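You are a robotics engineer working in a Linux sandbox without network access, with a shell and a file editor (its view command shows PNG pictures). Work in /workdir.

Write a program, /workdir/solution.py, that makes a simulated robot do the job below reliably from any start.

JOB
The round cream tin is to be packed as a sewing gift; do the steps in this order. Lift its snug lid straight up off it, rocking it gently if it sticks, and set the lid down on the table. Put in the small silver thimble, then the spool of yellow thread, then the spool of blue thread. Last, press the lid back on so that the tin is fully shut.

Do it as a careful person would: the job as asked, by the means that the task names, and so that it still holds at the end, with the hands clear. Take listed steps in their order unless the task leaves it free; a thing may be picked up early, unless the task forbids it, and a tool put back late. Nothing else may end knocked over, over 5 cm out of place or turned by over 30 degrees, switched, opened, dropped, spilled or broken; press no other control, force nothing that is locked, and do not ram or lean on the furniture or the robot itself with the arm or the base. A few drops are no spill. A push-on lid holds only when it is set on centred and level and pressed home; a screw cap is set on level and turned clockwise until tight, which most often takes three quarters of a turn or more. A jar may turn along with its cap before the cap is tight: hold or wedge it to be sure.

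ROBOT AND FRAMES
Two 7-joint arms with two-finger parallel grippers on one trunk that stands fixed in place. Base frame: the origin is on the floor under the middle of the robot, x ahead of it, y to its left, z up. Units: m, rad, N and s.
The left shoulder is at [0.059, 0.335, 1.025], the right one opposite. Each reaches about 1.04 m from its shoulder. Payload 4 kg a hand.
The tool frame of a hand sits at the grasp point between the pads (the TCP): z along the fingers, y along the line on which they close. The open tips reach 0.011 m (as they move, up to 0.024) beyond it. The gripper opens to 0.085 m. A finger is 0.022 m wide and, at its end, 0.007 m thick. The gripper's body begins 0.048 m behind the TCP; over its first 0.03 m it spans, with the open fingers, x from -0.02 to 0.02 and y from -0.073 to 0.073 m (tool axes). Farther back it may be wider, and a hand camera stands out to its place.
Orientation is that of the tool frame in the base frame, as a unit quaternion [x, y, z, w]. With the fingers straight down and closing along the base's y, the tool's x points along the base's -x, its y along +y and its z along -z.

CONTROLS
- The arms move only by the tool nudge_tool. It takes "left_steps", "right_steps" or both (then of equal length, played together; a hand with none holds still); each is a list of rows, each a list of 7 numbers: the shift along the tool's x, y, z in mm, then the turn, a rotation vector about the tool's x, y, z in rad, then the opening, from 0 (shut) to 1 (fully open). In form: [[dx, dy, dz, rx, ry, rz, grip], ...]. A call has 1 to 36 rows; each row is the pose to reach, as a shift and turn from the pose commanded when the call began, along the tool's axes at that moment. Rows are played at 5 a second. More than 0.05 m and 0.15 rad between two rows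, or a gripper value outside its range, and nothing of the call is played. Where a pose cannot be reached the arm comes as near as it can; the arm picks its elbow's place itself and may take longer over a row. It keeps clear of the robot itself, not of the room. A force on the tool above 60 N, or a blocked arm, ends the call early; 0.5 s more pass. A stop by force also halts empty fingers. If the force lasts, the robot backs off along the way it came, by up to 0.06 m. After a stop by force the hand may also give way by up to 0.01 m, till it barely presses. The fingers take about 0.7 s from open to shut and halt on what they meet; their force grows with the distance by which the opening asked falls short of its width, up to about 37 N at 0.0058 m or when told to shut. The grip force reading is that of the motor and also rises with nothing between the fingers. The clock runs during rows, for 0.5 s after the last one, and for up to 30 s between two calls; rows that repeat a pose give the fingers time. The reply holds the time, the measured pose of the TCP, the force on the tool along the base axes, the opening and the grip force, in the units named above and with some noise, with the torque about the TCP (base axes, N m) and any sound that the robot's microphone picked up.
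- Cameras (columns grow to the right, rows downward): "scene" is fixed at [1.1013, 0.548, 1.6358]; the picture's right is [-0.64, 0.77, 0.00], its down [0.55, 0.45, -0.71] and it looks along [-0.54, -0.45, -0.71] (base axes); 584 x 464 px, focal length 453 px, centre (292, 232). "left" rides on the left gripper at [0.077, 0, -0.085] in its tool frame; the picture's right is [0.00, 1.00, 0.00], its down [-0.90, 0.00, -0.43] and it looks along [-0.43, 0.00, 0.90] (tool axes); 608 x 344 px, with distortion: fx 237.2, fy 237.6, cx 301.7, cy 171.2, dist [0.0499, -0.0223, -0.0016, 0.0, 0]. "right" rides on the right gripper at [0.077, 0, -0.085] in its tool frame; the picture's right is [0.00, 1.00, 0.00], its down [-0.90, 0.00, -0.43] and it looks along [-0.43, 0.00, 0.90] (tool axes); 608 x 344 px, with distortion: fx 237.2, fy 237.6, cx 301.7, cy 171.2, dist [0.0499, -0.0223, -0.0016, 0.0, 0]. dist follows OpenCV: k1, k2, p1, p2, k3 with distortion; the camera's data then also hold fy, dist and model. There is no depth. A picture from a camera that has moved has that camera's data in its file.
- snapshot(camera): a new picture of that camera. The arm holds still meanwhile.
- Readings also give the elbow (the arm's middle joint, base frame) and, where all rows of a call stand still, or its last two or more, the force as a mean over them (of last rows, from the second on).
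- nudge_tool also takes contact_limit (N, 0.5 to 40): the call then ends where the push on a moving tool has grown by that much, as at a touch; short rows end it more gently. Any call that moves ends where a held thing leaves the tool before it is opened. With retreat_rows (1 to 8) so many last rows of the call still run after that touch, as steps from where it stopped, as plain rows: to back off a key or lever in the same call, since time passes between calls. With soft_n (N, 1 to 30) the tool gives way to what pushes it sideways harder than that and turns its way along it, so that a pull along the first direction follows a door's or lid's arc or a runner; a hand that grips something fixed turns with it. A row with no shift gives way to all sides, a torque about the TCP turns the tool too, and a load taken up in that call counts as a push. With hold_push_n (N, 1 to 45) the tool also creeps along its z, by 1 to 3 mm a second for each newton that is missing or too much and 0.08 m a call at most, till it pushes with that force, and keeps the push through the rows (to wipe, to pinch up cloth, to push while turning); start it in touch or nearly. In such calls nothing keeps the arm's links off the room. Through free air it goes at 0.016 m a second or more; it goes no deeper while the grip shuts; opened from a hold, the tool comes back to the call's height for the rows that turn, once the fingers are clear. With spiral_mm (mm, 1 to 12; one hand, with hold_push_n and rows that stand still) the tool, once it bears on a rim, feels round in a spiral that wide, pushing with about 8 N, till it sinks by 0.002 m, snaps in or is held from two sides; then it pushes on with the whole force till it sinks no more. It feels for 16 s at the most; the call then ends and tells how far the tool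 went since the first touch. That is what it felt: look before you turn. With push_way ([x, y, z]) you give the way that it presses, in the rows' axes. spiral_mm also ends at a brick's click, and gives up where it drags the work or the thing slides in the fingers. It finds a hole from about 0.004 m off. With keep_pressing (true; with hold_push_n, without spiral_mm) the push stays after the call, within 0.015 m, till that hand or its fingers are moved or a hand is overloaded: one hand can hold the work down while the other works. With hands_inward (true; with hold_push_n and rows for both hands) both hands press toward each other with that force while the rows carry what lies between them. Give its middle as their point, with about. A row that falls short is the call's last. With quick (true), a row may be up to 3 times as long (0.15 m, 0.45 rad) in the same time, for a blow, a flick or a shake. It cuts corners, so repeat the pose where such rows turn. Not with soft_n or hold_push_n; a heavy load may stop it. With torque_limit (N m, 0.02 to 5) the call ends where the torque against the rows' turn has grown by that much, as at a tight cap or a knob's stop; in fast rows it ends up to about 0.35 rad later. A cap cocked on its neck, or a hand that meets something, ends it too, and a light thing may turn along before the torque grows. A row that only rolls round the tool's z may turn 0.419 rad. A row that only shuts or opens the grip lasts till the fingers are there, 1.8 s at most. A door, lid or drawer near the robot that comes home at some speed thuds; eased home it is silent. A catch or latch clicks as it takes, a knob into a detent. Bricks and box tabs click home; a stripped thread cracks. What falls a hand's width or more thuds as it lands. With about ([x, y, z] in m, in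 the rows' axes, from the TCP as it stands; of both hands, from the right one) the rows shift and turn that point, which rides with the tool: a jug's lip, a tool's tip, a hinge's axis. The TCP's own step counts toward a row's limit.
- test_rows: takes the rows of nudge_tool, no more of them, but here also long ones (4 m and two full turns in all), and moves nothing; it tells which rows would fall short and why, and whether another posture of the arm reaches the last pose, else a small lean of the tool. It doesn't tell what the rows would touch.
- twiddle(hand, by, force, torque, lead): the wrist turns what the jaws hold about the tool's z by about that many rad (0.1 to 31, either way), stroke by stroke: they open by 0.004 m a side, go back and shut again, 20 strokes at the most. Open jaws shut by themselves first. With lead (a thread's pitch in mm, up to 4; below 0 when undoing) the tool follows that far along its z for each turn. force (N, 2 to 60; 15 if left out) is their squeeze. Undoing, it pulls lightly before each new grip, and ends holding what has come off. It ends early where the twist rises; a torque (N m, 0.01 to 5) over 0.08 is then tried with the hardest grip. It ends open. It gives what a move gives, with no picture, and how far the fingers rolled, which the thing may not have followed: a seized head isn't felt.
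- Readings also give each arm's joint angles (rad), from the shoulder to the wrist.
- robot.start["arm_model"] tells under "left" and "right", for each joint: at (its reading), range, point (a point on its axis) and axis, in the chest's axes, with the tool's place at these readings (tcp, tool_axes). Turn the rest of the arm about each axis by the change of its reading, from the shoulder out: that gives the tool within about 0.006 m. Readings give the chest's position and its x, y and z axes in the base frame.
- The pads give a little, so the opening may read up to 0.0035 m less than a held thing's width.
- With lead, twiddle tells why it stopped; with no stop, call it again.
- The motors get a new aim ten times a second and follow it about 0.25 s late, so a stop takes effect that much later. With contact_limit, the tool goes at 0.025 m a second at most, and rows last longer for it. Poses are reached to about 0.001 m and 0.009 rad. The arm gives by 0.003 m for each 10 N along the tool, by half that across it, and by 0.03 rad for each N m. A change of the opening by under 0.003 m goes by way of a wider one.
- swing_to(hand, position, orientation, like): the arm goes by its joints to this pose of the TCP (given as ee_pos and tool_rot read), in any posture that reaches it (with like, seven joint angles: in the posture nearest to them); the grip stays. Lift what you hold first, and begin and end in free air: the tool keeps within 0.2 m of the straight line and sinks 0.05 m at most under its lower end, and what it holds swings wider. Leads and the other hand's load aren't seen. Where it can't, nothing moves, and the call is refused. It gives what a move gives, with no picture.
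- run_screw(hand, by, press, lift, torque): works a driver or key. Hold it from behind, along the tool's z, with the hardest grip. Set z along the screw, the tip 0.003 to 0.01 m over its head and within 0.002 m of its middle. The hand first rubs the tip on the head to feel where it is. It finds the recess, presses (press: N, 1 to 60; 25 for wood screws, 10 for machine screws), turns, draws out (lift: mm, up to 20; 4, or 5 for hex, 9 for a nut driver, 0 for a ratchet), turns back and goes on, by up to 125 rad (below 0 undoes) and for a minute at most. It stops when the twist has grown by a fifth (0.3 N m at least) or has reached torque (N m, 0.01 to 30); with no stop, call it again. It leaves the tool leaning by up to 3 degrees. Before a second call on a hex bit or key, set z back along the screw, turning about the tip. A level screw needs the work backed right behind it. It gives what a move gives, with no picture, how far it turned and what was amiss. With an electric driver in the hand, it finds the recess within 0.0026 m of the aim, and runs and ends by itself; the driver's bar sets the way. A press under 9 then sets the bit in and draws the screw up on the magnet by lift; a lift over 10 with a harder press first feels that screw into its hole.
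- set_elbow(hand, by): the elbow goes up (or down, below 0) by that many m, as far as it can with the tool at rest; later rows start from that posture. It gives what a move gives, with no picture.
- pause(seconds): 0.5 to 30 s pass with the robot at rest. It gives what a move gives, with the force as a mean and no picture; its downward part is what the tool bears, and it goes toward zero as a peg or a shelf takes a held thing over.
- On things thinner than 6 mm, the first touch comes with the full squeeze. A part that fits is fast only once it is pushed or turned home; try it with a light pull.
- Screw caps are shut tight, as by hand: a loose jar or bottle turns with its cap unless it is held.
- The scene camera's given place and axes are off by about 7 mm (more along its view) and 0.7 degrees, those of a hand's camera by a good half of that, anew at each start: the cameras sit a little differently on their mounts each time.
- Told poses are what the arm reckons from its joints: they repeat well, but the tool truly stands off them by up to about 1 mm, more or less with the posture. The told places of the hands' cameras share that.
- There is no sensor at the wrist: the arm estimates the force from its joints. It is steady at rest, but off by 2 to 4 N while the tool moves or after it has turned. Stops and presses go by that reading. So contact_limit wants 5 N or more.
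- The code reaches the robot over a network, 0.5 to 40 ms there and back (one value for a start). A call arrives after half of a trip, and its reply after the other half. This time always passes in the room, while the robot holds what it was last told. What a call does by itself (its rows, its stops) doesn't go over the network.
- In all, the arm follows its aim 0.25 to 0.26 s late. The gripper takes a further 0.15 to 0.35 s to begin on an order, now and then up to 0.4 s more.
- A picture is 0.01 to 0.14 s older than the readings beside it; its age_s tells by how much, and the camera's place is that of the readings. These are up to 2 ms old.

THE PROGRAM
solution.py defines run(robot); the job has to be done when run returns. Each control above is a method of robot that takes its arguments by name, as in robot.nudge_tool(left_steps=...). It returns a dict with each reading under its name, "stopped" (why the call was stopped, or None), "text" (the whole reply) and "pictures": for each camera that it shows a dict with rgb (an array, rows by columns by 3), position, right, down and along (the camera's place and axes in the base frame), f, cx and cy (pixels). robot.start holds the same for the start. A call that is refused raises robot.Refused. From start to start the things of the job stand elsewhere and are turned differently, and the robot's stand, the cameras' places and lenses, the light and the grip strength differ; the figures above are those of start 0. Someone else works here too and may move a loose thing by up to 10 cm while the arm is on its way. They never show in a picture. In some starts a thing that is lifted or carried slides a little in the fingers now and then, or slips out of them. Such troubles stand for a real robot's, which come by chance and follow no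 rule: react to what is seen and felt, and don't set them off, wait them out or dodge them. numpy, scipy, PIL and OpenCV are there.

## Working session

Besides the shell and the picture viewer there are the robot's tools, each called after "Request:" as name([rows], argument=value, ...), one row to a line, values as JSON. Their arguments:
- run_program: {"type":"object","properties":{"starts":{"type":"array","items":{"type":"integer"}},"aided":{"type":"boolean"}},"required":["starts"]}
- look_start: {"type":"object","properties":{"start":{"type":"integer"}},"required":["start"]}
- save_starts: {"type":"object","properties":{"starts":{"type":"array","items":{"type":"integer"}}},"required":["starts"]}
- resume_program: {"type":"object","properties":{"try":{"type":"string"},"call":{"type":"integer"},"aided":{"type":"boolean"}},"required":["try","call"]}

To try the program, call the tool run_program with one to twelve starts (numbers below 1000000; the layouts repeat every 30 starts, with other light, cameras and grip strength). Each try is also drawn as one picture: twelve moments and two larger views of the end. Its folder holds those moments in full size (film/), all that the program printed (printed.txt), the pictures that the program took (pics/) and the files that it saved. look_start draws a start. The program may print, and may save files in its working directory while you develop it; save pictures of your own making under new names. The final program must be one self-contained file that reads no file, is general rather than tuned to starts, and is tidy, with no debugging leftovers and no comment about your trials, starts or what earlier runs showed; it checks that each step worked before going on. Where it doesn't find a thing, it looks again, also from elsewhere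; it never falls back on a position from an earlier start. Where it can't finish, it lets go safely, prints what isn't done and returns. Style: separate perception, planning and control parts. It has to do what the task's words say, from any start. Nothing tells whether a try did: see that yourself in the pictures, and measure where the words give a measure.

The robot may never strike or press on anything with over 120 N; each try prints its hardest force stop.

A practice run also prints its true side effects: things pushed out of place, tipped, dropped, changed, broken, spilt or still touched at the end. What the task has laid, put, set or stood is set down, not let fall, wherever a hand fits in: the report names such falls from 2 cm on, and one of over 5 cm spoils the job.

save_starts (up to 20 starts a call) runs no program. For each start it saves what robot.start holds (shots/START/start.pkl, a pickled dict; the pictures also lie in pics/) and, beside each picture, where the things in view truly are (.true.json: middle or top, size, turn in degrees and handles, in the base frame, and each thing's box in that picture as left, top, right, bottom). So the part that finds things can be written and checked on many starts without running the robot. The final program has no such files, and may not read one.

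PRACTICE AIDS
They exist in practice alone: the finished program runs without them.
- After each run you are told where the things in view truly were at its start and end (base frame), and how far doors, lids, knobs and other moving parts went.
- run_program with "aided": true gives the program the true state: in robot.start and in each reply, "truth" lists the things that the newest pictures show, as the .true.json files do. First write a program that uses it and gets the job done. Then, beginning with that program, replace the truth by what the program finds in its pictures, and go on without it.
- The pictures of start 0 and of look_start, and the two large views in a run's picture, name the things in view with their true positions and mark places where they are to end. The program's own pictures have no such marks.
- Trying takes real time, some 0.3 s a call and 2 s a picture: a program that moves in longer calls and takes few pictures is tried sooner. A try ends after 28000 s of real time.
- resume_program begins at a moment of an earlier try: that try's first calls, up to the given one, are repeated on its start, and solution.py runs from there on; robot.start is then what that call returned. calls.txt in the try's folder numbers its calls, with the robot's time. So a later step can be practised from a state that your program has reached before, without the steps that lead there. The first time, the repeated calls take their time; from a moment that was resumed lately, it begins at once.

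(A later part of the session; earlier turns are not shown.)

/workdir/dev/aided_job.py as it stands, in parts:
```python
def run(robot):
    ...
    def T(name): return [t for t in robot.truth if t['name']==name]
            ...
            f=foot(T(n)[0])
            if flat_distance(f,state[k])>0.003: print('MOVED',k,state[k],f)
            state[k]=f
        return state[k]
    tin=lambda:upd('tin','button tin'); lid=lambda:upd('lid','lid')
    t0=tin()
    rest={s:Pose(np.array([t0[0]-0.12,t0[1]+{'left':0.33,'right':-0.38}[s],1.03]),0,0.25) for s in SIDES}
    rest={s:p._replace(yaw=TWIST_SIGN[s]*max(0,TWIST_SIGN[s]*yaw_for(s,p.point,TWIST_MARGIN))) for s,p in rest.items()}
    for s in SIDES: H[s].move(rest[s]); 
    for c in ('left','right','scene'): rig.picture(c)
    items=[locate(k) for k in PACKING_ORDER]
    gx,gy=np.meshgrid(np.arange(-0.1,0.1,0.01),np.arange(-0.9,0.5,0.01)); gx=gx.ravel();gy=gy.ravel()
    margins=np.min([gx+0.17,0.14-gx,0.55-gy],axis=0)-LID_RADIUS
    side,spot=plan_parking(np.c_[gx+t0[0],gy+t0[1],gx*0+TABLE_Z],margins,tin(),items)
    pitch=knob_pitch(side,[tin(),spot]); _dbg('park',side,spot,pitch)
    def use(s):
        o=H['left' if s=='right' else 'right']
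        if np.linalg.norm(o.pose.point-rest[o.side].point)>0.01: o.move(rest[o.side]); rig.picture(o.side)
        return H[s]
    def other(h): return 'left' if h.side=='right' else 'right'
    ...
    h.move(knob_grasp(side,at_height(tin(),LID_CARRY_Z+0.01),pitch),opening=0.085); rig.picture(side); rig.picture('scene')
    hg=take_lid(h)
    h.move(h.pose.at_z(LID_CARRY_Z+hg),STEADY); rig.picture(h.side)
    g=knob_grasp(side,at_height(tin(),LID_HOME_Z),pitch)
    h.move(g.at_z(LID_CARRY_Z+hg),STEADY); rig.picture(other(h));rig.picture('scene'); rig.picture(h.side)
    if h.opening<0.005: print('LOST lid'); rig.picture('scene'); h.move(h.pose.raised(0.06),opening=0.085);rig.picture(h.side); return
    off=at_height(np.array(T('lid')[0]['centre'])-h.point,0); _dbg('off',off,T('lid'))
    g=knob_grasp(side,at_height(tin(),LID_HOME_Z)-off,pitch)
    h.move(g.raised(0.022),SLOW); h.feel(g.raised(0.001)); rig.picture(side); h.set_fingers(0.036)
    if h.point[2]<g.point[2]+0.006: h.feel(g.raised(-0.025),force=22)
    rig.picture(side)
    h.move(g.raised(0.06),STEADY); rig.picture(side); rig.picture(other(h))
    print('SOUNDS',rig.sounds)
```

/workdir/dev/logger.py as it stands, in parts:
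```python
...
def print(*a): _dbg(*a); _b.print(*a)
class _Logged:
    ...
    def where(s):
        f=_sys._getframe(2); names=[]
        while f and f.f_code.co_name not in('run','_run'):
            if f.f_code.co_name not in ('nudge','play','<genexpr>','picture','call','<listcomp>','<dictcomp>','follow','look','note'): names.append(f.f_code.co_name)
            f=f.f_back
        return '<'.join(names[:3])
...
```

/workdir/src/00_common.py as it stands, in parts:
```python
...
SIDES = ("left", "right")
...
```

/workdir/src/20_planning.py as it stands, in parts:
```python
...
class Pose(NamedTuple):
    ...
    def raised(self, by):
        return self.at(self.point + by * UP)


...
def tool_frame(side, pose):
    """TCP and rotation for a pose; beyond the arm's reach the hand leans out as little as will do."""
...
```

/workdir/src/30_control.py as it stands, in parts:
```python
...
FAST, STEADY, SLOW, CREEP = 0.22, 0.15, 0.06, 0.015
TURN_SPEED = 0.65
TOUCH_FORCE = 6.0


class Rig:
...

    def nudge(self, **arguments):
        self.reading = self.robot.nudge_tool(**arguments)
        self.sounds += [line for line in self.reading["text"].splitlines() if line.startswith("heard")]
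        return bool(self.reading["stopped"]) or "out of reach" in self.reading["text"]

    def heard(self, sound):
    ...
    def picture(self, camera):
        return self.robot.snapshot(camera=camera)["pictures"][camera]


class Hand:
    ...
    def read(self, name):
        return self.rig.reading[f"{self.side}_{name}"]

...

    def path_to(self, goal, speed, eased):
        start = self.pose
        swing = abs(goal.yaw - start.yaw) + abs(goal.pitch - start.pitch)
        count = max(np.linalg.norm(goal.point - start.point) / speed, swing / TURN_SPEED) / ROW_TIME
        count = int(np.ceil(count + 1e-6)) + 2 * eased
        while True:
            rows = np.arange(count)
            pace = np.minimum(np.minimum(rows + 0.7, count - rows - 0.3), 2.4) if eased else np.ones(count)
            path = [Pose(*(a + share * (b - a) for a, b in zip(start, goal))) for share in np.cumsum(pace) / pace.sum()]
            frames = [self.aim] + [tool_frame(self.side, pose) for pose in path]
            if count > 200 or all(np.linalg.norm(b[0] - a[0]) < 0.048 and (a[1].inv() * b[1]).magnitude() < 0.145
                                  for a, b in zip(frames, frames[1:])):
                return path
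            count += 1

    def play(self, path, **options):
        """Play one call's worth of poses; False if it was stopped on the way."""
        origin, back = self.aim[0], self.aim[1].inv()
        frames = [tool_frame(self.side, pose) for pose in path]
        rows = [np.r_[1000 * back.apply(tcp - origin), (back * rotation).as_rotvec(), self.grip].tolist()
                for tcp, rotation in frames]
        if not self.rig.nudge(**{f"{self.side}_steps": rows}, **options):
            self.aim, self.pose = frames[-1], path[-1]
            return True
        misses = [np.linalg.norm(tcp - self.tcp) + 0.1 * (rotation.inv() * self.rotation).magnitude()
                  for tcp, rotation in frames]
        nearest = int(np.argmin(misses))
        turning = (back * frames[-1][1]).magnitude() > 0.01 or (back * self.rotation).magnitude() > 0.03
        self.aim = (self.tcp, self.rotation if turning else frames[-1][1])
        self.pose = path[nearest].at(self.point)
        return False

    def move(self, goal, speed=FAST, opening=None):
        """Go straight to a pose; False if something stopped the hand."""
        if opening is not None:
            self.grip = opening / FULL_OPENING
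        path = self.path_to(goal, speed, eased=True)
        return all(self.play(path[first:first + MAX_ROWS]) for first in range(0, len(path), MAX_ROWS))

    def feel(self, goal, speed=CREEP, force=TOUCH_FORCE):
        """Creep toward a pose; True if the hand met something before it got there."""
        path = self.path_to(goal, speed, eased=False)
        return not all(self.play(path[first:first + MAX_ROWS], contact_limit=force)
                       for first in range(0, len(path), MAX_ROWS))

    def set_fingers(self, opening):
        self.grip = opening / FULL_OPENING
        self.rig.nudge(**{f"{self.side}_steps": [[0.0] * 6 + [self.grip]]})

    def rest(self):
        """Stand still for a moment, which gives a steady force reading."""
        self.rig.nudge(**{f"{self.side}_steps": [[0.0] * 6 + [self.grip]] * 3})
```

Request:
run_program(starts=[22,2,3,4,5,13,17,21], aided=true)

```text
start 22: the program ran to its end; ended at 130 s after 119 calls; force stops 0; side effects: none; picture: runs/008_start22/film.png
truly, at the start (base frame, m): button tin middle [0.69, -0.15, 0.822], turned -90.0 degrees; thimble middle [0.639, 0.311, 0.791], turned -89.0 degrees; thread spool middle [0.679, -0.308, 0.801], turned 13.0 degrees; thread spool middle [0.736, -0.303, 0.801], turned 147.0 degrees; lid middle [0.69, -0.15, 0.868], turned -90.0 degrees
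truly, at the end (base frame, m): button tin middle [0.69, -0.15, 0.822], turned -90.0 degrees; lid middle [0.69, -0.15, 0.868], turned -92.0 degrees; spare crest button middle [0.865, -0.09, 0.785], turned 40.0 degrees; spare crest button middle [0.88, -0.05, 0.785], turned -70.0 degrees; white dish middle [0.89, 0.11, 0.79], turned -90.0 degrees; sewn crest button middle [0.97, -0.411, 0.786], turned -89.0 degrees; fine brass chain middle [1.018, -0.388, 0.788]; sewn crest button middle [1.005, -0.409, 0.786], turned -58.0 degrees; thread spool middle [1.02, 0.105, 0.801], turned -90.0 degrees; chain-nose pliers middle [1.064, -0.336, 0.788], turned -103.0 degrees
truly, parts that move: chain-nose pliers grip turns from 21 (shut) to 0 (open) degrees: 20.8 at the start, 20.8 to 20.8 on the way, 20.8 at the end; chain-nose pliers grip turns from 17 (shut) to 0 (open) degrees: 17 at the start, 17 to 17 on the way, 17 at the end; chain-nose pliers grip turns from 17 (shut) to 0 (open) degrees: 17 at the start, 17 to 17 on the way, 17 at the end; chain-nose pliers grip turns from 21 (shut) to 0 (open) degrees: 20.8 at the start, 20.8 to 20.8 on the way, 20.8 at the end
SOUNDS ['heard: pop', 'heard: snap']

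start 2: the program ran to its end; ended at 127 s after 119 calls; force stops 0; side effects: none; picture: runs/008_start2/film.png
truly, at the start (base frame, m): button tin middle [0.64, 0.0, 0.822], turned -90.0 degrees; thimble middle [0.727, 0.284, 0.791], turned 125.0 degrees; thread spool middle [0.732, -0.335, 0.801], turned 151.0 degrees; thread spool middle [0.616, -0.318, 0.801], turned 68.0 degrees; lid middle [0.64, 0.0, 0.868], turned -90.0 degrees
truly, at the end (base frame, m): button tin middle [0.64, 0.0, 0.822], turned -90.0 degrees; lid middle [0.64, 0.0, 0.869], turned -90.0 degrees; spare crest button middle [0.815, 0.06, 0.785], turned 40.0 degrees; spare crest button middle [0.83, 0.1, 0.785], turned -70.0 degrees; spare crest button middle [0.885, 0.11, 0.785], turned -150.0 degrees; white dish middle [0.84, 0.26, 0.79], turned -90.0 degrees; sewn crest button middle [0.92, -0.261, 0.786], turned -89.0 degrees; marking chalk middle [1.023, 0.083, 0.786], turned -70.0 degrees; fine brass chain middle [0.968, -0.238, 0.788]; sewn crest button middle [0.955, -0.26, 0.786], turned -58.0 degrees; thread spool middle [0.97, 0.255, 0.801], turned -90.0 degrees; chain-nose pliers middle [1.014, -0.186, 0.788], turned -103.0 degrees
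truly, parts that move: chain-nose pliers grip turns from 21 (shut) to 0 (open) degrees: 20.8 at the start, 20.8 to 20.8 on the way, 20.8 at the end; chain-nose pliers grip turns from 17 (shut) to 0 (open) degrees: 17 at the start, 17 to 17 on the way, 17 at the end; chain-nose pliers grip turns from 17 (shut) to 0 (open) degrees: 17 at the start, 17 to 17 on the way, 17 at the end
SOUNDS ['heard: pop', 'heard: snap']

start 3: the program ran to its end; ended at 122 s after 119 calls; force stops 0; side effects: none; picture: runs/008_start3/film.png
truly, at the start (base frame, m): button tin middle [0.64, -0.05, 0.822], turned -90.0 degrees; thimble middle [0.613, 0.309, 0.791], turned 124.0 degrees; thread spool middle [0.661, -0.187, 0.801], turned 65.0 degrees; thread spool middle [0.542, -0.232, 0.801], turned 114.0 degrees; lid middle [0.64, -0.05, 0.868], turned -90.0 degrees
truly, at the end (base frame, m): button tin middle [0.64, -0.05, 0.822], turned -90.0 degrees; lid middle [0.64, -0.05, 0.868], turned -90.0 degrees; spare crest button middle [0.815, 0.01, 0.785], turned 40.0 degrees; spare crest button middle [0.83, 0.05, 0.785], turned -70.0 degrees; spare crest button middle [0.885, 0.06, 0.785], turned -150.0 degrees; white dish middle [0.84, 0.21, 0.79], turned -90.0 degrees; sewn crest button middle [0.92, -0.311, 0.786], turned -89.0 degrees; marking chalk middle [1.023, 0.033, 0.786], turned -70.0 degrees; fine brass chain middle [0.968, -0.288, 0.788]; sewn crest button middle [0.955, -0.309, 0.786], turned -58.0 degrees; thread spool middle [0.97, 0.205, 0.801], turned -90.0 degrees; chain-nose pliers middle [1.014, -0.236, 0.788], turned -103.0 degrees
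truly, parts that move: chain-nose pliers grip turns from 21 (shut) to 0 (open) degrees: 20.8 at the start, 20.8 to 20.8 on the way, 20.8 at the end; chain-nose pliers grip turns from 17 (shut) to 0 (open) degrees: 17 at the start, 17 to 17 on the way, 17 at the end
SOUNDS ['heard: pop', 'heard: snap']

start 4: the program ran to its end; ended at 113 s after 115 calls; force stops 0; side effects: none; picture: runs/008_start4/film.png
truly, at the start (base frame, m): button tin middle [0.64, 0.0, 0.822], turned -90.0 degrees; thimble middle [0.744, 0.141, 0.791], turned 35.0 degrees; thread spool middle [0.637, -0.419, 0.801], turned -34.0 degrees; thread spool middle [0.63, -0.207, 0.801], turned -83.0 degrees; lid middle [0.64, 0.0, 0.868], turned -90.0 degrees
truly, at the end (base frame, m): button tin middle [0.64, 0.0, 0.822], turned -90.0 degrees; thread spool middle [0.664, -0.342, 0.794], turned -21.0 degrees; thread spool middle [0.652, -0.125, 0.801], turned -71.0 degrees; lid middle [0.64, 0.0, 0.868], turned -91.0 degrees; spare crest button middle [0.815, 0.06, 0.785], turned 40.0 degrees; spare crest button middle [0.83, 0.1, 0.785], turned -70.0 degrees; spare crest button middle [0.885, 0.11, 0.785], turned -150.0 degrees; white dish middle [0.84, 0.26, 0.79], turned -90.0 degrees; sewn crest button middle [0.92, -0.261, 0.786], turned -89.0 degrees; marking chalk middle [1.023, 0.083, 0.786], turned -70.0 degrees; fine brass chain middle [0.968, -0.238, 0.788]; sewn crest button middle [0.955, -0.26, 0.786], turned -58.0 degrees; thread spool middle [0.97, 0.255, 0.801], turned -90.0 degrees; chain-nose pliers middle [1.014, -0.186, 0.788], turned -103.0 degrees
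truly, parts that move: chain-nose pliers grip turns from 21 (shut) to 0 (open) degrees: 20.8 at the start, 20.8 to 20.8 on the way, 20.8 at the end
LOST yellow spool
MOVED yellow spool [ 0.637 -0.419  0.78 ] {'name': 'thread spool', 'centre': [0.664, -0.342, 0.794], 'size': [0.028, 0.028, 0.043], 'yaw': -21.0, 'tilt': 90, 'foot_top_z': [0.776, 0.812]}
MOVED blue spool [6.5800000e-01 6.9388939e-18 7.8400000e-01] {'name': 'thread spool', 'centre': [0.652, -0.124, 0.802], 'size': [0.028, 0.028, 0.043], 'yaw': -71.0, 'tilt': 2, 'foot_top_z': [0.78, 0.824]}
SOUNDS ['heard: pop', 'heard: snap']

start 5: the program ran to its end; ended at 128 s after 119 calls; force stops 0; side effects: none; picture: runs/008_start5/film.png
truly, at the start (base frame, m): button tin middle [0.64, 0.05, 0.822], turned -90.0 degrees; thimble middle [0.677, 0.253, 0.791], turned -178.0 degrees; thread spool middle [0.594, -0.347, 0.801], turned 176.0 degrees; thread spool middle [0.698, -0.41, 0.801], turned -178.0 degrees; lid middle [0.64, 0.05, 0.868], turned -90.0 degrees
truly, at the end (base frame, m): button tin middle [0.64, 0.05, 0.822], turned -90.0 degrees; lid middle [0.64, 0.05, 0.869], turned -91.0 degrees; spare crest button middle [0.815, 0.11, 0.785], turned 40.0 degrees; spare crest button middle [0.83, 0.15, 0.785], turned -70.0 degrees; spare crest button middle [0.885, 0.16, 0.785], turned -150.0 degrees; white dish middle [0.84, 0.31, 0.79], turned -90.0 degrees; marking chalk middle [1.023, 0.133, 0.786], turned -70.0 degrees; fine brass chain middle [0.968, -0.188, 0.788]; thread spool middle [0.97, 0.305, 0.801], turned -90.0 degrees; chain-nose pliers middle [1.014, -0.136, 0.788], turned -103.0 degrees
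truly, parts that move: chain-nose pliers grip turns from 21 (shut) to 0 (open) degrees: 20.8 at the start, 20.8 to 20.8 on the way, 20.8 at the end; chain-nose pliers grip turns from 17 (shut) to 0 (open) degrees: 17 at the start, 17 to 17 on the way, 17 at the end
SOUNDS ['heard: pop', 'heard: snap']

start 13: the program ran to its end; ended at 125 s after 119 calls; force stops 0; side effects: none; picture: runs/008_start13/film.png
truly, at the start (base frame, m): button tin middle [0.64, 0.05, 0.822], turned -90.0 degrees; thimble middle [0.594, 0.476, 0.791], turned -166.0 degrees; thread spool middle [0.616, -0.091, 0.801], turned -32.0 degrees; thread spool middle [0.554, -0.124, 0.801], turned -42.0 degrees; lid middle [0.64, 0.05, 0.868], turned -90.0 degrees
truly, at the end (base frame, m): button tin middle [0.639, 0.048, 0.822], turned -90.0 degrees; lid middle [0.639, 0.048, 0.868], turned -90.0 degrees; spare crest button middle [0.815, 0.11, 0.785], turned 40.0 degrees; spare crest button middle [0.83, 0.15, 0.785], turned -70.0 degrees; spare crest button middle [0.885, 0.16, 0.785], turned -150.0 degrees; white dish middle [0.84, 0.31, 0.79], turned -90.0 degrees; sewn crest button middle [0.92, -0.211, 0.786], turned -89.0 degrees; marking chalk middle [1.023, 0.133, 0.786], turned -70.0 degrees; fine brass chain middle [0.968, -0.188, 0.788]; sewn crest button middle [0.955, -0.209, 0.786], turned -58.0 degrees; thread spool middle [0.97, 0.305, 0.801], turned -90.0 degrees; chain-nose pliers middle [1.014, -0.136, 0.788], turned -103.0 degrees
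SOUNDS ['heard: pop', 'heard: snap']

start 17: the program ran to its end; ended at 125 s after 125 calls; force stops 0; side effects: thimble was dropped, not set down; thimble was let fall 9 cm into its place; picture: runs/008_start17/film.png
truly, at the start (base frame, m): button tin middle [0.64, 0.1, 0.822], turned -90.0 degrees; thimble middle [0.608, 0.322, 0.791], turned 163.0 degrees; thread spool middle [0.584, -0.333, 0.801], turned 83.0 degrees; thread spool middle [0.701, -0.035, 0.801], turned -79.0 degrees; lid middle [0.64, 0.1, 0.868], turned -90.0 degrees
truly, at the end (base frame, m): button tin middle [0.64, 0.1, 0.822], turned -90.0 degrees; lid middle [0.64, 0.1, 0.868], turned -90.0 degrees; spare crest button middle [0.815, 0.16, 0.785], turned 40.0 degrees; spare crest button middle [0.885, 0.21, 0.785], turned -150.0 degrees; white dish middle [0.84, 0.36, 0.79], turned -90.0 degrees; marking chalk middle [1.023, 0.183, 0.786], turned -70.0 degrees; fine brass chain middle [0.968, -0.138, 0.788]; thread spool middle [0.97, 0.355, 0.801], turned -90.0 degrees
truly, parts that move: chain-nose pliers grip turns from 21 (shut) to 0 (open) degrees: 20.8 at the start, 20.8 to 20.8 on the way, 20.8 at the end; chain-nose pliers grip turns from 17 (shut) to 0 (open) degrees: 17 at the start, 17 to 17 on the way, 17 at the end
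MOVED thimble [0.622 0.064 0.784] {'name': 'thimble', 'centre': [0.624, 0.088, 0.795], 'size': [0.018, 0.018, 0.022], 'yaw': -140.0, 'tilt': 0, 'foot_top_z': [0.784, 0.806]}
MOVED yellow spool [ 0.584 -0.333  0.78 ] {'name': 'thread spool', 'centre': [0.608, -0.275, 0.801], 'size': [0.028, 0.028, 0.043], 'yaw': 85.0, 'tilt': 0, 'foot_top_z': [0.78, 0.823]}
SOUNDS ['heard: pop', 'heard: thud', 'heard: snap']

start 21: the program ran to its end; ended at 132 s after 119 calls; force stops 0; side effects: none; picture: runs/008_start21/film.png
truly, at the start (base frame, m): button tin middle [0.69, -0.05, 0.822], turned -90.0 degrees; thimble middle [0.751, 0.4, 0.791], turned 1.0 degrees; thread spool middle [0.715, -0.229, 0.801], turned 101.0 degrees; thread spool middle [0.683, -0.399, 0.801], turned 98.0 degrees; lid middle [0.69, -0.05, 0.868], turned -90.0 degrees
truly, at the end (base frame, m): button tin middle [0.69, -0.05, 0.822], turned -90.0 degrees; lid middle [0.69, -0.05, 0.869], turned -90.0 degrees; spare crest button middle [0.865, 0.01, 0.785], turned 40.0 degrees; spare crest button middle [0.88, 0.05, 0.785], turned -70.0 degrees; spare crest button middle [0.935, 0.06, 0.785], turned -150.0 degrees; white dish middle [0.89, 0.21, 0.79], turned -90.0 degrees; sewn crest button middle [0.97, -0.311, 0.786], turned -89.0 degrees; marking chalk middle [1.073, 0.033, 0.786], turned -70.0 degrees; fine brass chain middle [1.018, -0.288, 0.788]; sewn crest button middle [1.005, -0.31, 0.786], turned -58.0 degrees; thread spool middle [1.02, 0.205, 0.801], turned -90.0 degrees; chain-nose pliers middle [1.064, -0.236, 0.788], turned -103.0 degrees
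SOUNDS ['heard: pop', 'heard: snap']
```

```bash
cd /workdir; grep -v " snap [0-9]" runs/008_start4/trace.txt | cut -c1-200 | sed -n '/grasp yellow/,/take_lid/p'; echo ======; grep -v " snap [0-9]" runs/008_start17/trace.txt | cut -c1-200 | sed -n '/grasp thimble/,/grasp blue/p'; echo =====; for s in 2 5 13; do grep -v " snap [0-9]" runs/008_start$s/trace.txt | tail -6| cut -c1-220; done; grep -h BUTTONS runs/008*/trace.txt | sort | uniq -c | sort -rn | head -8
```

```text
grasp yellow spool right Pose(point=array([ 0.637, -0.419,  0.8  ]), yaw=np.float64(-0.4097569742616237), pitch=np.float64(0.0))
  #49 55.7  move R [0.6366, -0.4181, 0.9187] F [-0.4, 0.4, 0.1] o 0.0605 q7 2.286   
  #51 56.8  move R [0.6365, -0.4182, 0.9191] F [0.5, 0.4, -0.2] o 0.0605 q7 2.285   
  #52 58.4  move R [0.6369, -0.4184, 0.857] F [0.4, 1.3, 0.2] o 0.0481 q7 2.236   
  #54 60.1  move R [0.6369, -0.4184, 0.8132] F [0.4, -0.6, 0.4] o 0.0481 q7 2.206   
  #56 61.2  set_fingers R [0.6368, -0.4183, 0.8141] F [0.7, -0.4, -0.2] o 0.0271 q7 2.208    spool[0.637, -0.419, 0.802]/0
  #58 62.9  move R [0.6366, -0.4184, 0.919] F [1.2, 0.7, -1.5] o 0.0271 q7 2.288    spool[0.636, -0.42, 0.904]/0
slot [-0.018 -0.027  0.024] Pose(point=array([ 0.622, -0.027,  0.804]), yaw=np.float64(-1.8575960846608859), pitch=np.float64(0.0))
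  #60 64.9  move R [0.6316, -0.2895, 0.9174] F [2.0, 2.3, -2.4] o 0.0 q7 1.606 stopped in row 7 (right hand): the held thing left the tool   spool[0.664, -0.342, 0.794]/90
BUTTONS [[0.03, -0.05], [0.055, -0.01], [0.045, 0.03], [-0.035, 0.04], [0.01, 0.05]]
LOST yellow spool
  #63 66.2  move R [0.6311, -0.291, 0.9651] F [2.7, 0.1, -1.7] o 0.0851 q7 1.592   
  #65 68.6  move R [0.5154, -0.3809, 1.045] F [2.2, 0.3, -0.2] o 0.0851 q7 2.063   
MOVED yellow spool [ 0.637 -0.419  0.78 ] {'name': 'thread spool', 'centre': [0.664, -0.342, 0.794], 'size': [0.028, 0.028, 0.043], 'yaw': -21.0, 'tilt': 90, 'foot_top_z': [0.776, 0.812]}
grasp blue spool right Pose(point=array([ 0.63 , -0.207,  0.8  ]), yaw=np.float64(-0.044245268665141), pitch=np.float64(0.0))
  #67 70.8  move R [0.6305, -0.209, 0.92] F [0.4, 0.0, 0.5] o 0.0605 q7 2.267   
  #69 72.0  move R [0.6304, -0.2089, 0.9197] F [0.4, 0.1, 0.5] o 0.0605 q7 2.265   
  #70 73.5  move R [0.6305, -0.2092, 0.8581] F [-0.4, 0.8, 0.5] o 0.0483 q7 2.217   
  #72 75.2  move R [0.6305, -0.2086, 0.8149] F [0.6, -0.2, 0.5] o 0.0483 q7 2.187   
  #74 77.0  set_fingers R [0.6306, -0.2086, 0.8151] F [0.5, -0.1, 0.9] o 0.0269 q7 2.194    spool[0.63, -0.21, 0.801]/0
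  #76 78.7  move R [0.6303, -0.2089, 0.92] F [-0.2, 0.2, -1.0] o 0.0269 q7 2.272    spool[0.63, -0.21, 0.906]/0
slot [1.8000000e-02 6.9388939e-18 2.4000000e-02] Pose(point=array([6.5800000e-01, 6.9388939e-18, 8.0400000e-01]), yaw=np.float64(0.24629244676172574), pitch=np.float64(0.0))
  #78 80.6  move R [0.6443, -0.1059, 0.9197] F [0.0, -0.6, -0.8] o 0.0269 q7 2.328  ['right hand out of reach, approached as far as the arm can: row 5 (row 5: joint 1 at its end (1 is at the shoulder)
BUTTONS [[0.03, -0.05], [0.055, -0.01], [0.045, 0.03], [-0.035, 0.04], [0.01, 0.05]]
  #80 81.6  move R [0.6455, -0.1053, 0.9187] F [1.1, -1.2, 0.7] o 0.0269 q7 2.325  ['right hand out of reach, approached as far as the arm can: row 2 (row 2: joint 1 at its end (1 is at the shoulder);
  #81 82.5  feel R [0.6465, -0.1045, 0.9163] F [-2.4, 0.8, 0.8] o 0.0269 q7 2.323  ['right hand out of reach, approached as far as the arm can: row 2 (row 2: joint 1 at its end (1 is at the shoulder);
  #82 83.6  set_fingers R [0.6464, -0.1047, 0.9156] F [-1.3, 1.3, 0.4] o 0.0368 q7 2.314    spool[0.647, -0.108, 0.885]/8
  #84 84.3  move R [0.6464, -0.1047, 0.9156] F [-1.1, 1.2, 0.3] o 0.0368 q7 2.314  ['right hand out of reach, approached as far as the arm can: row 1 (row 1: joint 1 at its end (1 is at the shoulder);
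  #86 85.5  move R [0.6476, -0.1042, 0.9159] F [-1.4, 1.7, 0.7] o 0.06 q7 2.32  ['right hand out of reach, approached as far as the arm can: row 1 (row 1: joint 1 at its end (1 is at the shoulder); sh
MOVED blue spool [6.5800000e-01 6.9388939e-18 7.8400000e-01] {'name': 'thread spool', 'centre': [0.652, -0.124, 0.802], 'size': [0.028, 0.028, 0.043], 'yaw': -71.0, 'tilt': 2, 'foot_top_z': [0.78, 0.8
  #88 88.1  move<use R [0.5173, -0.3802, 1.0426] F [0.8, 1.7, -0.9] o 0.06 q7 1.948    spool[0.652, -0.125, 0.801]/0
  #90 91.5  move L [0.6409, 0.0011, 0.9413] F [-1.9, -3.3, 0.6] o 0.0851 q7 2.84   
  #93 94.4  move<take_lid L [0.6111, 0.2492, 0.9282] F [-1.3, -2.6, 1.6] o 0.0605 q7 2.847   
======
grasp thimble left Pose(point=array([0.608, 0.322, 0.794]), yaw=np.float64(0.2417290904172779), pitch=np.float64(0.0))
  #26 26.7  move L [0.6079, 0.323, 0.9198] F [0.5, 0.3, -1.1] o 0.0604 q7 2.15    button[0.67, 0.05, 0.786]/0
  #28 27.8  move L [0.6078, 0.3229, 0.9198] F [0.5, -0.9, -1.5] o 0.0604 q7 2.15    button[0.685, 0.13, 0.786]/0
  #29 29.3  move L [0.6083, 0.3223, 0.8368] F [0.7, -0.6, -0.6] o 0.0384 q7 2.089   
  #31 30.9  move L [0.6085, 0.3221, 0.8086] F [0.4, -0.5, -1.3] o 0.0384 q7 2.073   
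  #33 32.2  set_fingers L [0.6084, 0.3221, 0.8085] F [0.3, -0.4, -0.4] o 0.0167 q7 2.073   
  #35 34.0  move L [0.6082, 0.3226, 0.9201] F [0.7, -0.5, -0.5] o 0.0167 q7 2.152    thimble[0.608, 0.322, 0.903]/0
slot [-0.018 -0.036  0.018] Pose(point=array([0.622, 0.064, 0.798]), yaw=np.float64(1.1243760155074656), pitch=np.float64(0.0))
  #37 36.9  move L [0.6223, 0.0883, 0.9211] F [-0.7, -0.3, -2.8] o 0.0167 q7 1.112  ['left hand out of reach, approached as far as the arm can: row 10 (row 10: joint 1 at its end (1 is at the shoulder
BUTTONS [[-0.035, 0.04], [0.03, -0.05], [0.055, -0.01], [0.045, 0.03]]
  #39 37.8  move L [0.6229, 0.089, 0.9149] F [-1.3, -0.5, -2.0] o 0.0167 q7 1.098  ['left hand out of reach, approached as far as the arm can: row 2 (row 2: joint 1 at its end (1 is at the shoulder); 
  #40 39.1  feel L [0.6236, 0.0888, 0.9068] F [0.1, -0.3, 0.8] o 0.0167 q7 1.089  ['left hand out of reach, approached as far as the arm can: row 4 (row 4: joint 1 at its end (1 is at the shoulder); s
  #41 40.3  set_fingers L [0.6236, 0.0888, 0.9068] F [-0.3, 0.2, 0.2] o 0.0276 q7 1.089  ['heard: thud']  thimble[0.624, 0.088, 0.795]/0
  #43 41.2  move L [0.6248, 0.0887, 0.9056] F [0.3, -1.4, -0.5] o 0.0276 q7 1.112  ['left hand out of reach, approached as far as the arm can: row 2 (row 2: joint 1 at its end (1 is at the shoulder); 
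  #45 42.1  move L [0.6291, 0.0931, 0.9136] F [0.5, -1.5, -1.1] o 0.0604 q7 1.119  ['left hand out of reach, approached as far as the arm can: row 2 (row 2: joint 1 at its end (1 is at the shoulder); 
MOVED thimble [0.622 0.064 0.784] {'name': 'thimble', 'centre': [0.624, 0.088, 0.795], 'size': [0.018, 0.018, 0.022], 'yaw': -140.0, 'tilt': 0, 'foot_top_z': [0.784, 0.806]}
  #47 45.0  move<use L [0.5167, 0.429, 1.0433] F [0.9, -0.5, 1.2] o 0.0604 q7 1.946   
grasp yellow spool right Pose(point=array([ 0.584, -0.333,  0.8  ]), yaw=np.float64(-0.2617993877991494), pitch=np.float64(0.12217304763960307))
  #49 46.8  move R [0.5821, -0.3329, 0.9191] F [-0.3, -2.3, 0.5] o 0.0604 q7 2.628   
  #51 47.9  move R [0.5818, -0.3326, 0.9195] F [-0.1, -2.2, 0.2] o 0.0604 q7 2.627   
  #52 49.5  move R [0.5822, -0.333, 0.8568] F [-1.0, -0.5, 0.6] o 0.0485 q7 2.576    spool[0.608, -0.275, 0.801]/0
MOVED yellow spool [ 0.584 -0.333  0.78 ] {'name': 'thread spool', 'centre': [0.608, -0.275, 0.801], 'size': [0.028, 0.028, 0.043], 'yaw': 85.0, 'tilt': 0, 'foot_top_z': [0.78, 0.823]}
  #54 50.8  move R [0.5815, -0.3323, 0.9195] F [-1.3, -0.1, 0.4] o 0.0485 q7 2.618   
  #55 52.3  move R [0.5815, -0.3323, 0.9195] F [-0.6, 0.2, 0.1] o 0.0604 q7 2.618   
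  #57 53.7  move R [0.606, -0.2743, 0.9187] F [-0.5, -1.5, -0.9] o 0.0604 q7 2.627   
  #58 55.2  move R [0.6062, -0.2743, 0.8567] F [-1.6, 1.5, -1.4] o 0.0485 q7 2.58   
  #60 56.9  move R [0.606, -0.2744, 0.814] F [0.2, -1.6, 1.7] o 0.0485 q7 2.546   
  #62 58.8  set_fingers R [0.606, -0.2744, 0.8143] F [-0.1, -1.7, 2.2] o 0.0272 q7 2.546    spool[0.609, -0.275, 0.802]/0
  #64 60.5  move R [0.6056, -0.2744, 0.9192] F [-0.5, -0.6, -0.7] o 0.0272 q7 2.613    spool[0.608, -0.275, 0.906]/0
slot [0.018 0.    0.024] Pose(point=array([0.658, 0.1  , 0.804]), yaw=np.float64(0.36490568477563784), pitch=np.float64(0.12217304763960307))
  #66 64.2  move R [0.655, 0.1, 0.9177] F [0.6, -1.4, -2.1] o 0.0272 q7 2.772    spool[0.658, 0.101, 0.905]/1
BUTTONS [[0.055, -0.01], [0.045, 0.03], [0.01, 0.05], [0.03, -0.05], [-0.035, 0.04]]
  #68 66.7  move R [0.6546, 0.0994, 0.8266] F [1.1, -0.6, -2.2] o 0.0272 q7 2.726    spool[0.657, 0.1, 0.814]/0
  #69 68.5  feel R [0.6551, 0.1, 0.8183] F [-0.4, -0.8, 1.5] o 0.0272 q7 2.724 stopped in row 6 (right hand): TOUCH   spool[0.658, 0.101, 0.806]/0
  #70 69.7  set_fingers R [0.6544, 0.0994, 0.8183] F [-0.4, -0.1, 0.9] o 0.0376 q7 2.723    spool[0.657, 0.101, 0.805]/0
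  #72 71.8  move R [0.6556, 0.0988, 0.8787] F [-0.7, 0.7, 0.5] o 0.0376 q7 2.761   
  #74 73.1  move R [0.6374, 0.0987, 0.9438] F [0.0, -1.6, 0.4] o 0.0604 q7 2.761   
grasp blue spool right Pose(point=array([ 0.701, -0.035,  0.8  ]), yaw=np.float64(-0.8738226454362596), pitch=np.float64(0.12217304763960307))
=====
  #111 120.0  move L [0.6406, -0.0, 0.916] F [-1.4, -1.3, -8.7] o 0.0203 q7 2.752    lid[0.64, 0.0, 0.889]/0
  #112 122.1  feel L [0.641, -0.0003, 0.896] F [-0.6, 2.0, 1.8] o 0.0203 q7 2.744    lid[0.64, 0.0, 0.869]/0
  #114 123.3  set_fingers L [0.641, -0.0003, 0.8951] F [0.0, 1.3, -0.5] o 0.0364 q7 2.744  ['heard: snap'] 
  #115 125.4  feel L [0.6408, -0.0008, 0.8933] F [-0.4, 0.8, -0.3] o 0.0353 q7 2.744 stopped in row 8 (left hand): TOUCH  
  #117 126.9  move L [0.6399, -0.0008, 0.9534] F [-0.1, -0.6, -3.7] o 0.0353 q7 2.773   
SOUNDS ['heard: pop', 'heard: snap']
  #111 121.3  move L [0.6391, 0.0501, 0.9169] F [-2.1, -0.6, -3.3] o 0.0209 q7 2.723    lid[0.64, 0.05, 0.89]/0
  #112 123.4  feel L [0.6394, 0.0501, 0.8961] F [0.7, -1.3, -1.9] o 0.0209 q7 2.714    lid[0.64, 0.05, 0.869]/0
  #114 124.5  set_fingers L [0.6394, 0.0501, 0.8962] F [0.3, -1.2, -0.5] o 0.036 q7 2.716  ['heard: snap'] 
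  #115 126.6  feel L [0.639, 0.0502, 0.8933] F [-0.7, 1.2, 2.5] o 0.0357 q7 2.714 stopped in row 8 (left hand): TOUCH  
  #117 128.2  move L [0.639, 0.0496, 0.9542] F [-0.8, 0.8, -0.4] o 0.036 q7 2.738   
SOUNDS ['heard: pop', 'heard: snap']
  #111 117.8  move L [0.6401, 0.0496, 0.9164] F [1.1, 1.2, 1.8] o 0.0207 q7 2.801    lid[0.639, 0.048, 0.89]/0
  #112 119.9  feel L [0.6402, 0.0494, 0.8958] F [1.3, -0.9, -0.7] o 0.0207 q7 2.796    lid[0.639, 0.048, 0.869]/0
  #114 121.0  set_fingers L [0.6401, 0.0495, 0.8959] F [1.2, -1.1, 0.4] o 0.0357 q7 2.796    lid[0.64, 0.048, 0.869]/0
  #115 123.3  feel L [0.6397, 0.0494, 0.8923] F [0.2, 1.5, 1.3] o 0.0357 q7 2.789 stopped in row 9 (left hand): TOUCH ['heard: snap']  lid[0.639, 0.048, 0.868]/0 button[0.65, 0.098, 0.786]/0 button[0.695, 0.038, 0.786]/0
  #117 124.8  move L [0.6397, 0.0497, 0.9542] F [0.3, 1.0, -1.0] o 0.0357 q7 2.806   
SOUNDS ['heard: pop', 'heard: snap']
      4 BUTTONS [[-0.035, 0.04], [0.01, 0.05], [0.045, 0.03], [0.055, -0.01], [0.03, -0.05]]
      3 BUTTONS [[0.03, -0.05], [0.055, -0.01], [0.045, 0.03], [-0.035, 0.04], [0.01, 0.05]]
      3 BUTTONS [[0.03, -0.05], [-0.035, 0.04], [0.055, -0.01], [0.01, 0.05], [0.045, 0.03]]
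      2 BUTTONS [[0.055, -0.01], [0.045, 0.03], [0.01, 0.05], [0.03, -0.05], [-0.035, 0.04]]
      2 BUTTONS [[0.055, -0.01], [0.03, -0.05], [0.045, 0.03], [0.01, 0.05], [-0.035, 0.04]]
      2 BUTTONS [[-0.035, 0.04], [0.01, 0.05], [0.045, 0.03], [0.03, -0.05], [0.055, -0.01]]
      2 BUTTONS [[-0.035, 0.04], [0.01, 0.05], [0.03, -0.05], [0.045, 0.03], [0.055, -0.01]]
      1 BUTTONS [[0.055, -0.01], [0.045, 0.03], [0.03, -0.05], [0.01, 0.05], [-0.035, 0.04]]
```

```bash
cd /workdir; python - <<'E'
import pickle,json
for s in range(40):
    d=pickle.load(open(f'shots/{s}/start.pkl','rb'))
    if s<18 or abs(d['left_joint angles'][0])>1 or abs(d['right_joint angles'][0])>1: print(s,d['left_joint angles'],d['right_joint angles'])
for run,k in (('008_start4','right'),('008_start17','left')):
    prev=None
    for e in json.load(open(f'runs/{run}/log.json'))[:38]:
        q=e['reading'][k+'_joint angles']
        if prev is None or max(abs(a-b) for a,b in zip(q,prev))>0.2: print(run,e['n'],e['reading'][k+'_ee_pos'],q,e['reading'][k+'_elbow']); prev=q
E
grep -B3 "tin\[0.639\|tin\[0.64, 0.04" runs/008_start13/trace.txt | grep -v " snap " | cut -c1-250 | head; grep grasp runs/008_start13/trace.txt
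```

```text
0 [-0.134, 0.211, -0.646, 1.288, 0.127, 1.684, 2.656] [0.127, 0.103, -0.513, 1.408, 0.051, 1.646, 2.508]
1 [0.663, 0.162, 0.016, 1.339, -0.003, 1.641, 2.494] [-0.295, 0.279, -0.92, 1.374, 0.222, 1.593, 2.541]
2 [0.204, 0.346, -0.461, 1.271, 0.152, 1.56, 2.499] [-0.311, 0.274, -0.929, 1.375, 0.218, 1.597, 2.55]
3 [-0.005, 0.265, -0.576, 1.4, 0.145, 1.517, 2.581] [-0.264, 0.318, -0.916, 1.466, 0.251, 1.482, 2.491]
4 [0.583, 0.162, -0.075, 1.237, 0.012, 1.742, 2.489] [2.299, -0.557, 1.234, 1.386, 0.557, 1.902, 2.224]
5 [0.04, 0.264, -0.538, 1.251, 0.134, 1.66, 2.59] [-0.881, 0.321, -1.543, 1.386, 0.328, 1.738, 2.536]
6 [0.471, 0.14, -0.183, 1.37, 0.026, 1.634, 2.489] [0.543, 0.03, 0.01, 1.391, 0.0, 1.719, 2.609]
7 [-0.155, 0.284, -0.764, 1.428, 0.195, 1.506, 2.541] [0.642, 0.178, -0.021, 1.269, 0.003, 1.695, 2.478]
8 [0.552, 0.093, -0.037, 1.337, 0.003, 1.714, 2.553] [-0.178, 0.305, -0.822, 1.424, 0.223, 1.506, 2.508]
9 [0.105, 0.279, -0.468, 1.395, 0.126, 1.496, 2.576] [-0.588, 0.532, -1.281, 1.388, 0.508, 1.583, 2.501]
10 [0.531, 0.147, -0.119, 1.279, 0.017, 1.717, 2.496] [-0.623, 0.337, -1.293, 1.506, 0.323, 1.539, 2.477]
11 [-0.628, 0.457, -1.485, 1.47, 0.457, 1.621, 2.32] [-0.271, 0.279, -0.89, 1.395, 0.215, 1.567, 2.541]
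12 [0.555, 0.213, -0.175, 1.213, 0.037, 1.716, 2.421] [-0.679, 0.358, -1.407, 1.424, 0.354, 1.649, 2.454]
13 [0.002, 0.099, -0.309, 1.368, 0.03, 1.679, 2.834] [0.592, 0.108, -0.009, 1.323, 0.0, 1.71, 2.541]
14 [0.133, 0.33, -0.522, 1.311, 0.162, 1.543, 2.506] [-0.775, 0.367, -1.494, 1.464, 0.368, 1.642, 2.454]
15 [-0.195, 0.264, -0.794, 1.347, 0.188, 1.606, 2.567] [2.37, -0.367, 1.6, 1.374, 0.372, 1.74, 2.442]
16 [0.208, 0.106, -0.431, 1.405, 0.044, 1.641, 2.506] [0.234, 0.054, -0.333, 1.426, 0.017, 1.665, 2.576]
17 [2.3, -0.524, 1.295, 1.388, 0.527, 1.866, 2.264] [0.054, 0.318, -0.592, 1.354, 0.176, 1.52, 2.512]
34 [0.627, 0.14, 0.002, 1.278, 0.0, 1.724, 2.519] [2.122, -0.475, 1.265, 1.489, 0.463, 1.78, 2.351]
008_start4 0 [0.3875, -0.2471, 1.1821] [2.299, -0.557, 1.234, 1.386, 0.557, 1.902, 2.224] [0.2119, -0.4861, 1.385]
008_start4 3 [0.5164, -0.3791, 1.0433] [2.101, -0.756, 1.417, 1.7, 0.96, 1.456, 2.091] [0.2131, -0.569, 1.336]
008_start4 50 [0.6366, -0.4181, 0.9187] [2.45, -1.105, 1.763, 1.187, 1.072, 1.583, 2.286] [0.3558, -0.5581, 1.2189]
008_start4 61 [0.6316, -0.2895, 0.9174] [2.662, -1.051, 1.847, 1.23, 0.988, 1.52, 1.606] [0.3881, -0.485, 1.2389]
008_start4 66 [0.5154, -0.3809, 1.045] [2.098, -0.78, 1.379, 1.705, 0.988, 1.484, 2.063] [0.216, -0.5769, 1.328]
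008_start4 68 [0.6305, -0.209, 0.92] [2.806, -1.115, 1.735, 1.19, 1.093, 1.597, 2.267] [0.419, -0.4409, 1.215]
008_start4 79 [0.6443, -0.1059, 0.9197] [3.061, -1.236, 1.59, 0.967, 1.285, 1.742, 2.328] [0.4549, -0.3501, 1.1692]
008_start17 0 [0.3916, 0.2418, 1.1775] [2.3, -0.524, 1.295, 1.388, 0.527, 1.866, 2.264] [0.2039, 0.4759, 1.3918]
008_start17 3 [0.5171, 0.4286, 1.0434] [2.014, -0.731, 1.473, 1.672, 0.937, 1.429, 2.129] [0.188, 0.5753, 1.342]
008_start17 7 [0.6367, 0.1082, 0.9571] [3.063, -1.183, 1.566, 0.944, 1.262, 1.794, 2.344] [0.4469, 0.3491, 1.19]
008_start17 19 [0.6387, 0.4913, 0.9286] [2.365, -1.171, 1.648, 1.084, 1.178, 1.689, 2.295] [0.343, 0.5908, 1.195]
008_start17 27 [0.6079, 0.323, 0.9198] [2.532, -1.143, 1.607, 1.349, 1.147, 1.628, 2.15] [0.3789, 0.537, 1.2049]
008_start17 38 [0.6223, 0.0883, 0.9211] [3.06, -1.213, 1.606, 1.045, 1.239, 1.71, 1.112] [0.4521, 0.35, 1.1778]
008_start17 48 [0.5167, 0.429, 1.0433] [2.101, -0.984, 1.206, 1.672, 1.166, 1.726, 1.946] [0.2439, 0.6251, 1.263]
  #8 8.6  move<take_lid L [0.64, 0.0496, 0.9144] F [-0.5, 0.1, 0.0] o 0.0405 q7 2.775   
  #10 10.0  move<take_lid L [0.6399, 0.0497, 0.8944] F [0.4, -0.7, -1.0] o 0.0405 q7 2.768   
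  #11 11.1  set_fingers<take_lid L [0.6404, 0.0507, 0.8947] F [0.6, 0.5, -0.4] o 0.0207 q7 2.768    tin[0.64, 0.049, 0.822]/0 lid[0.64, 0.049, 0.868]/0
  #13 13.4  move<take_lid L [0.6399, 0.0489, 0.9146] F [0.5, -0.3, -4.0] o 0.0207 q7 2.773  ['heard: pop']  tin[0.639, 0.048, 0.822]/0 lid[0.639, 0.048, 0.888]/0 spool[0.97, 0.305, 0.801]/0
grasp thimble left Pose(point=array([0.594, 0.476, 0.794]), yaw=np.float64(0.5234504857572391), pitch=np.float64(0.0))
grasp yellow spool right Pose(point=array([ 0.616, -0.091,  0.8  ]), yaw=np.float64(-1.4220738448778647), pitch=np.float64(0.0))
grasp blue spool right Pose(point=array([ 0.554, -0.124,  0.8  ]), yaw=np.float64(0.1384412692348247), pitch=np.float64(0.0))
```

```bash
cd /workdir; python - <<'E'
p='src/30_control.py';s=open(p).read()
s=s.replace('''    def nudge(self, **arguments):
        self.reading = self.robot.nudge_tool(**arguments)
        self.sounds += [line for line in self.reading["text"].splitlines() if line.startswith("heard")]
        return bool(self.reading["stopped"]) or "out of reach" in self.reading["text"]
''','''    def act(self, control, **arguments):
        """Call a control; True if it ran to its end."""
        self.reading = getattr(self.robot, control)(**arguments)
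        self.sounds += [line for line in self.reading["text"].splitlines() if line.startswith("heard")]
        return not self.reading["stopped"] and "out of reach" not in self.reading["text"]
''')
s=s.replace('if not self.rig.nudge(**{f"{self.side}_steps": rows}, **options):','if self.nudge(rows, **options):')
s=s.replace('self.rig.nudge(**{f"{self.side}_steps": [[0.0] * 6 + [self.grip]]})','self.nudge([[0.0] * 6 + [self.grip]])')
s=s.replace('self.rig.nudge(**{f"{self.side}_steps": [[0.0] * 6 + [self.grip]] * 3})','self.nudge([[0.0] * 6 + [self.grip]] * 3)')
s=s.replace('''    def path_to(''','''    def nudge(self, rows, **options):
        return self.rig.act("nudge_tool", **{f"{self.side}_steps": rows}, **options)

    def untangle(self):
        """If the shoulder or wrist is turned over, near a joint's end, swing into the plain posture."""
        joints = self.read("joint angles")
        if joints[1] > 0 and joints[5] > 0 and max(abs(joints[0]), abs(joints[2])) < 1.8 and joints[6] > 0:
            return
        tcp, rotation = tool_frame(self.side, self.pose)
        self.rig.act("swing_to", hand=self.side, position=tcp.tolist(),
                     orientation=rotation.as_quat().tolist(), like=PLAIN_POSTURE)
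        self.aim = (self.tcp, self.rotation)

    def path_to(''')
s=s.replace("TOUCH_FORCE = 6.0\n","TOUCH_FORCE = 6.0\nPLAIN_POSTURE = [-0.3, 0.5, -0.4, 1.6, 0.2, 1.1, 2.5]\n")
open(p,'w').write(s)
p='dev/aided_job.py';s=open(p).read()
s=s.replace("for s in SIDES: H[s].move(rest[s]); ","""for s in SIDES:
        H[s].move(rest[s]); q=H[s].read('joint angles'); H[s].untangle()
        if q!=H[s].read('joint angles'): print('SWING',q,H[s].read('joint angles'),H[s].tcp,H[s].aim[0],rig.reading['time'])""")
s=s.replace("h.feel(g.raised(0.001)); rig","h.feel(g.raised(0.004)); rig")
s=s.replace("h.move(g.raised(0.06),STEADY); rig.picture(side); rig.picture(other(h))","h.move(g.raised(0.06),STEADY); rig.picture(side); rig.picture(other(h)); print('END',T('lid')[0]['foot_top_z'])")
open(p,'w').write(s)
p='dev/logger.py';s=open(p).read()
s=s.replace("('nudge',","('act','nudge',")
open(p,'w').write(s)
E
cat src/00_common.py src/20_planning.py src/30_control.py dev/aided_job.py dev/logger.py > solution.py
```

```text
(no output)
```

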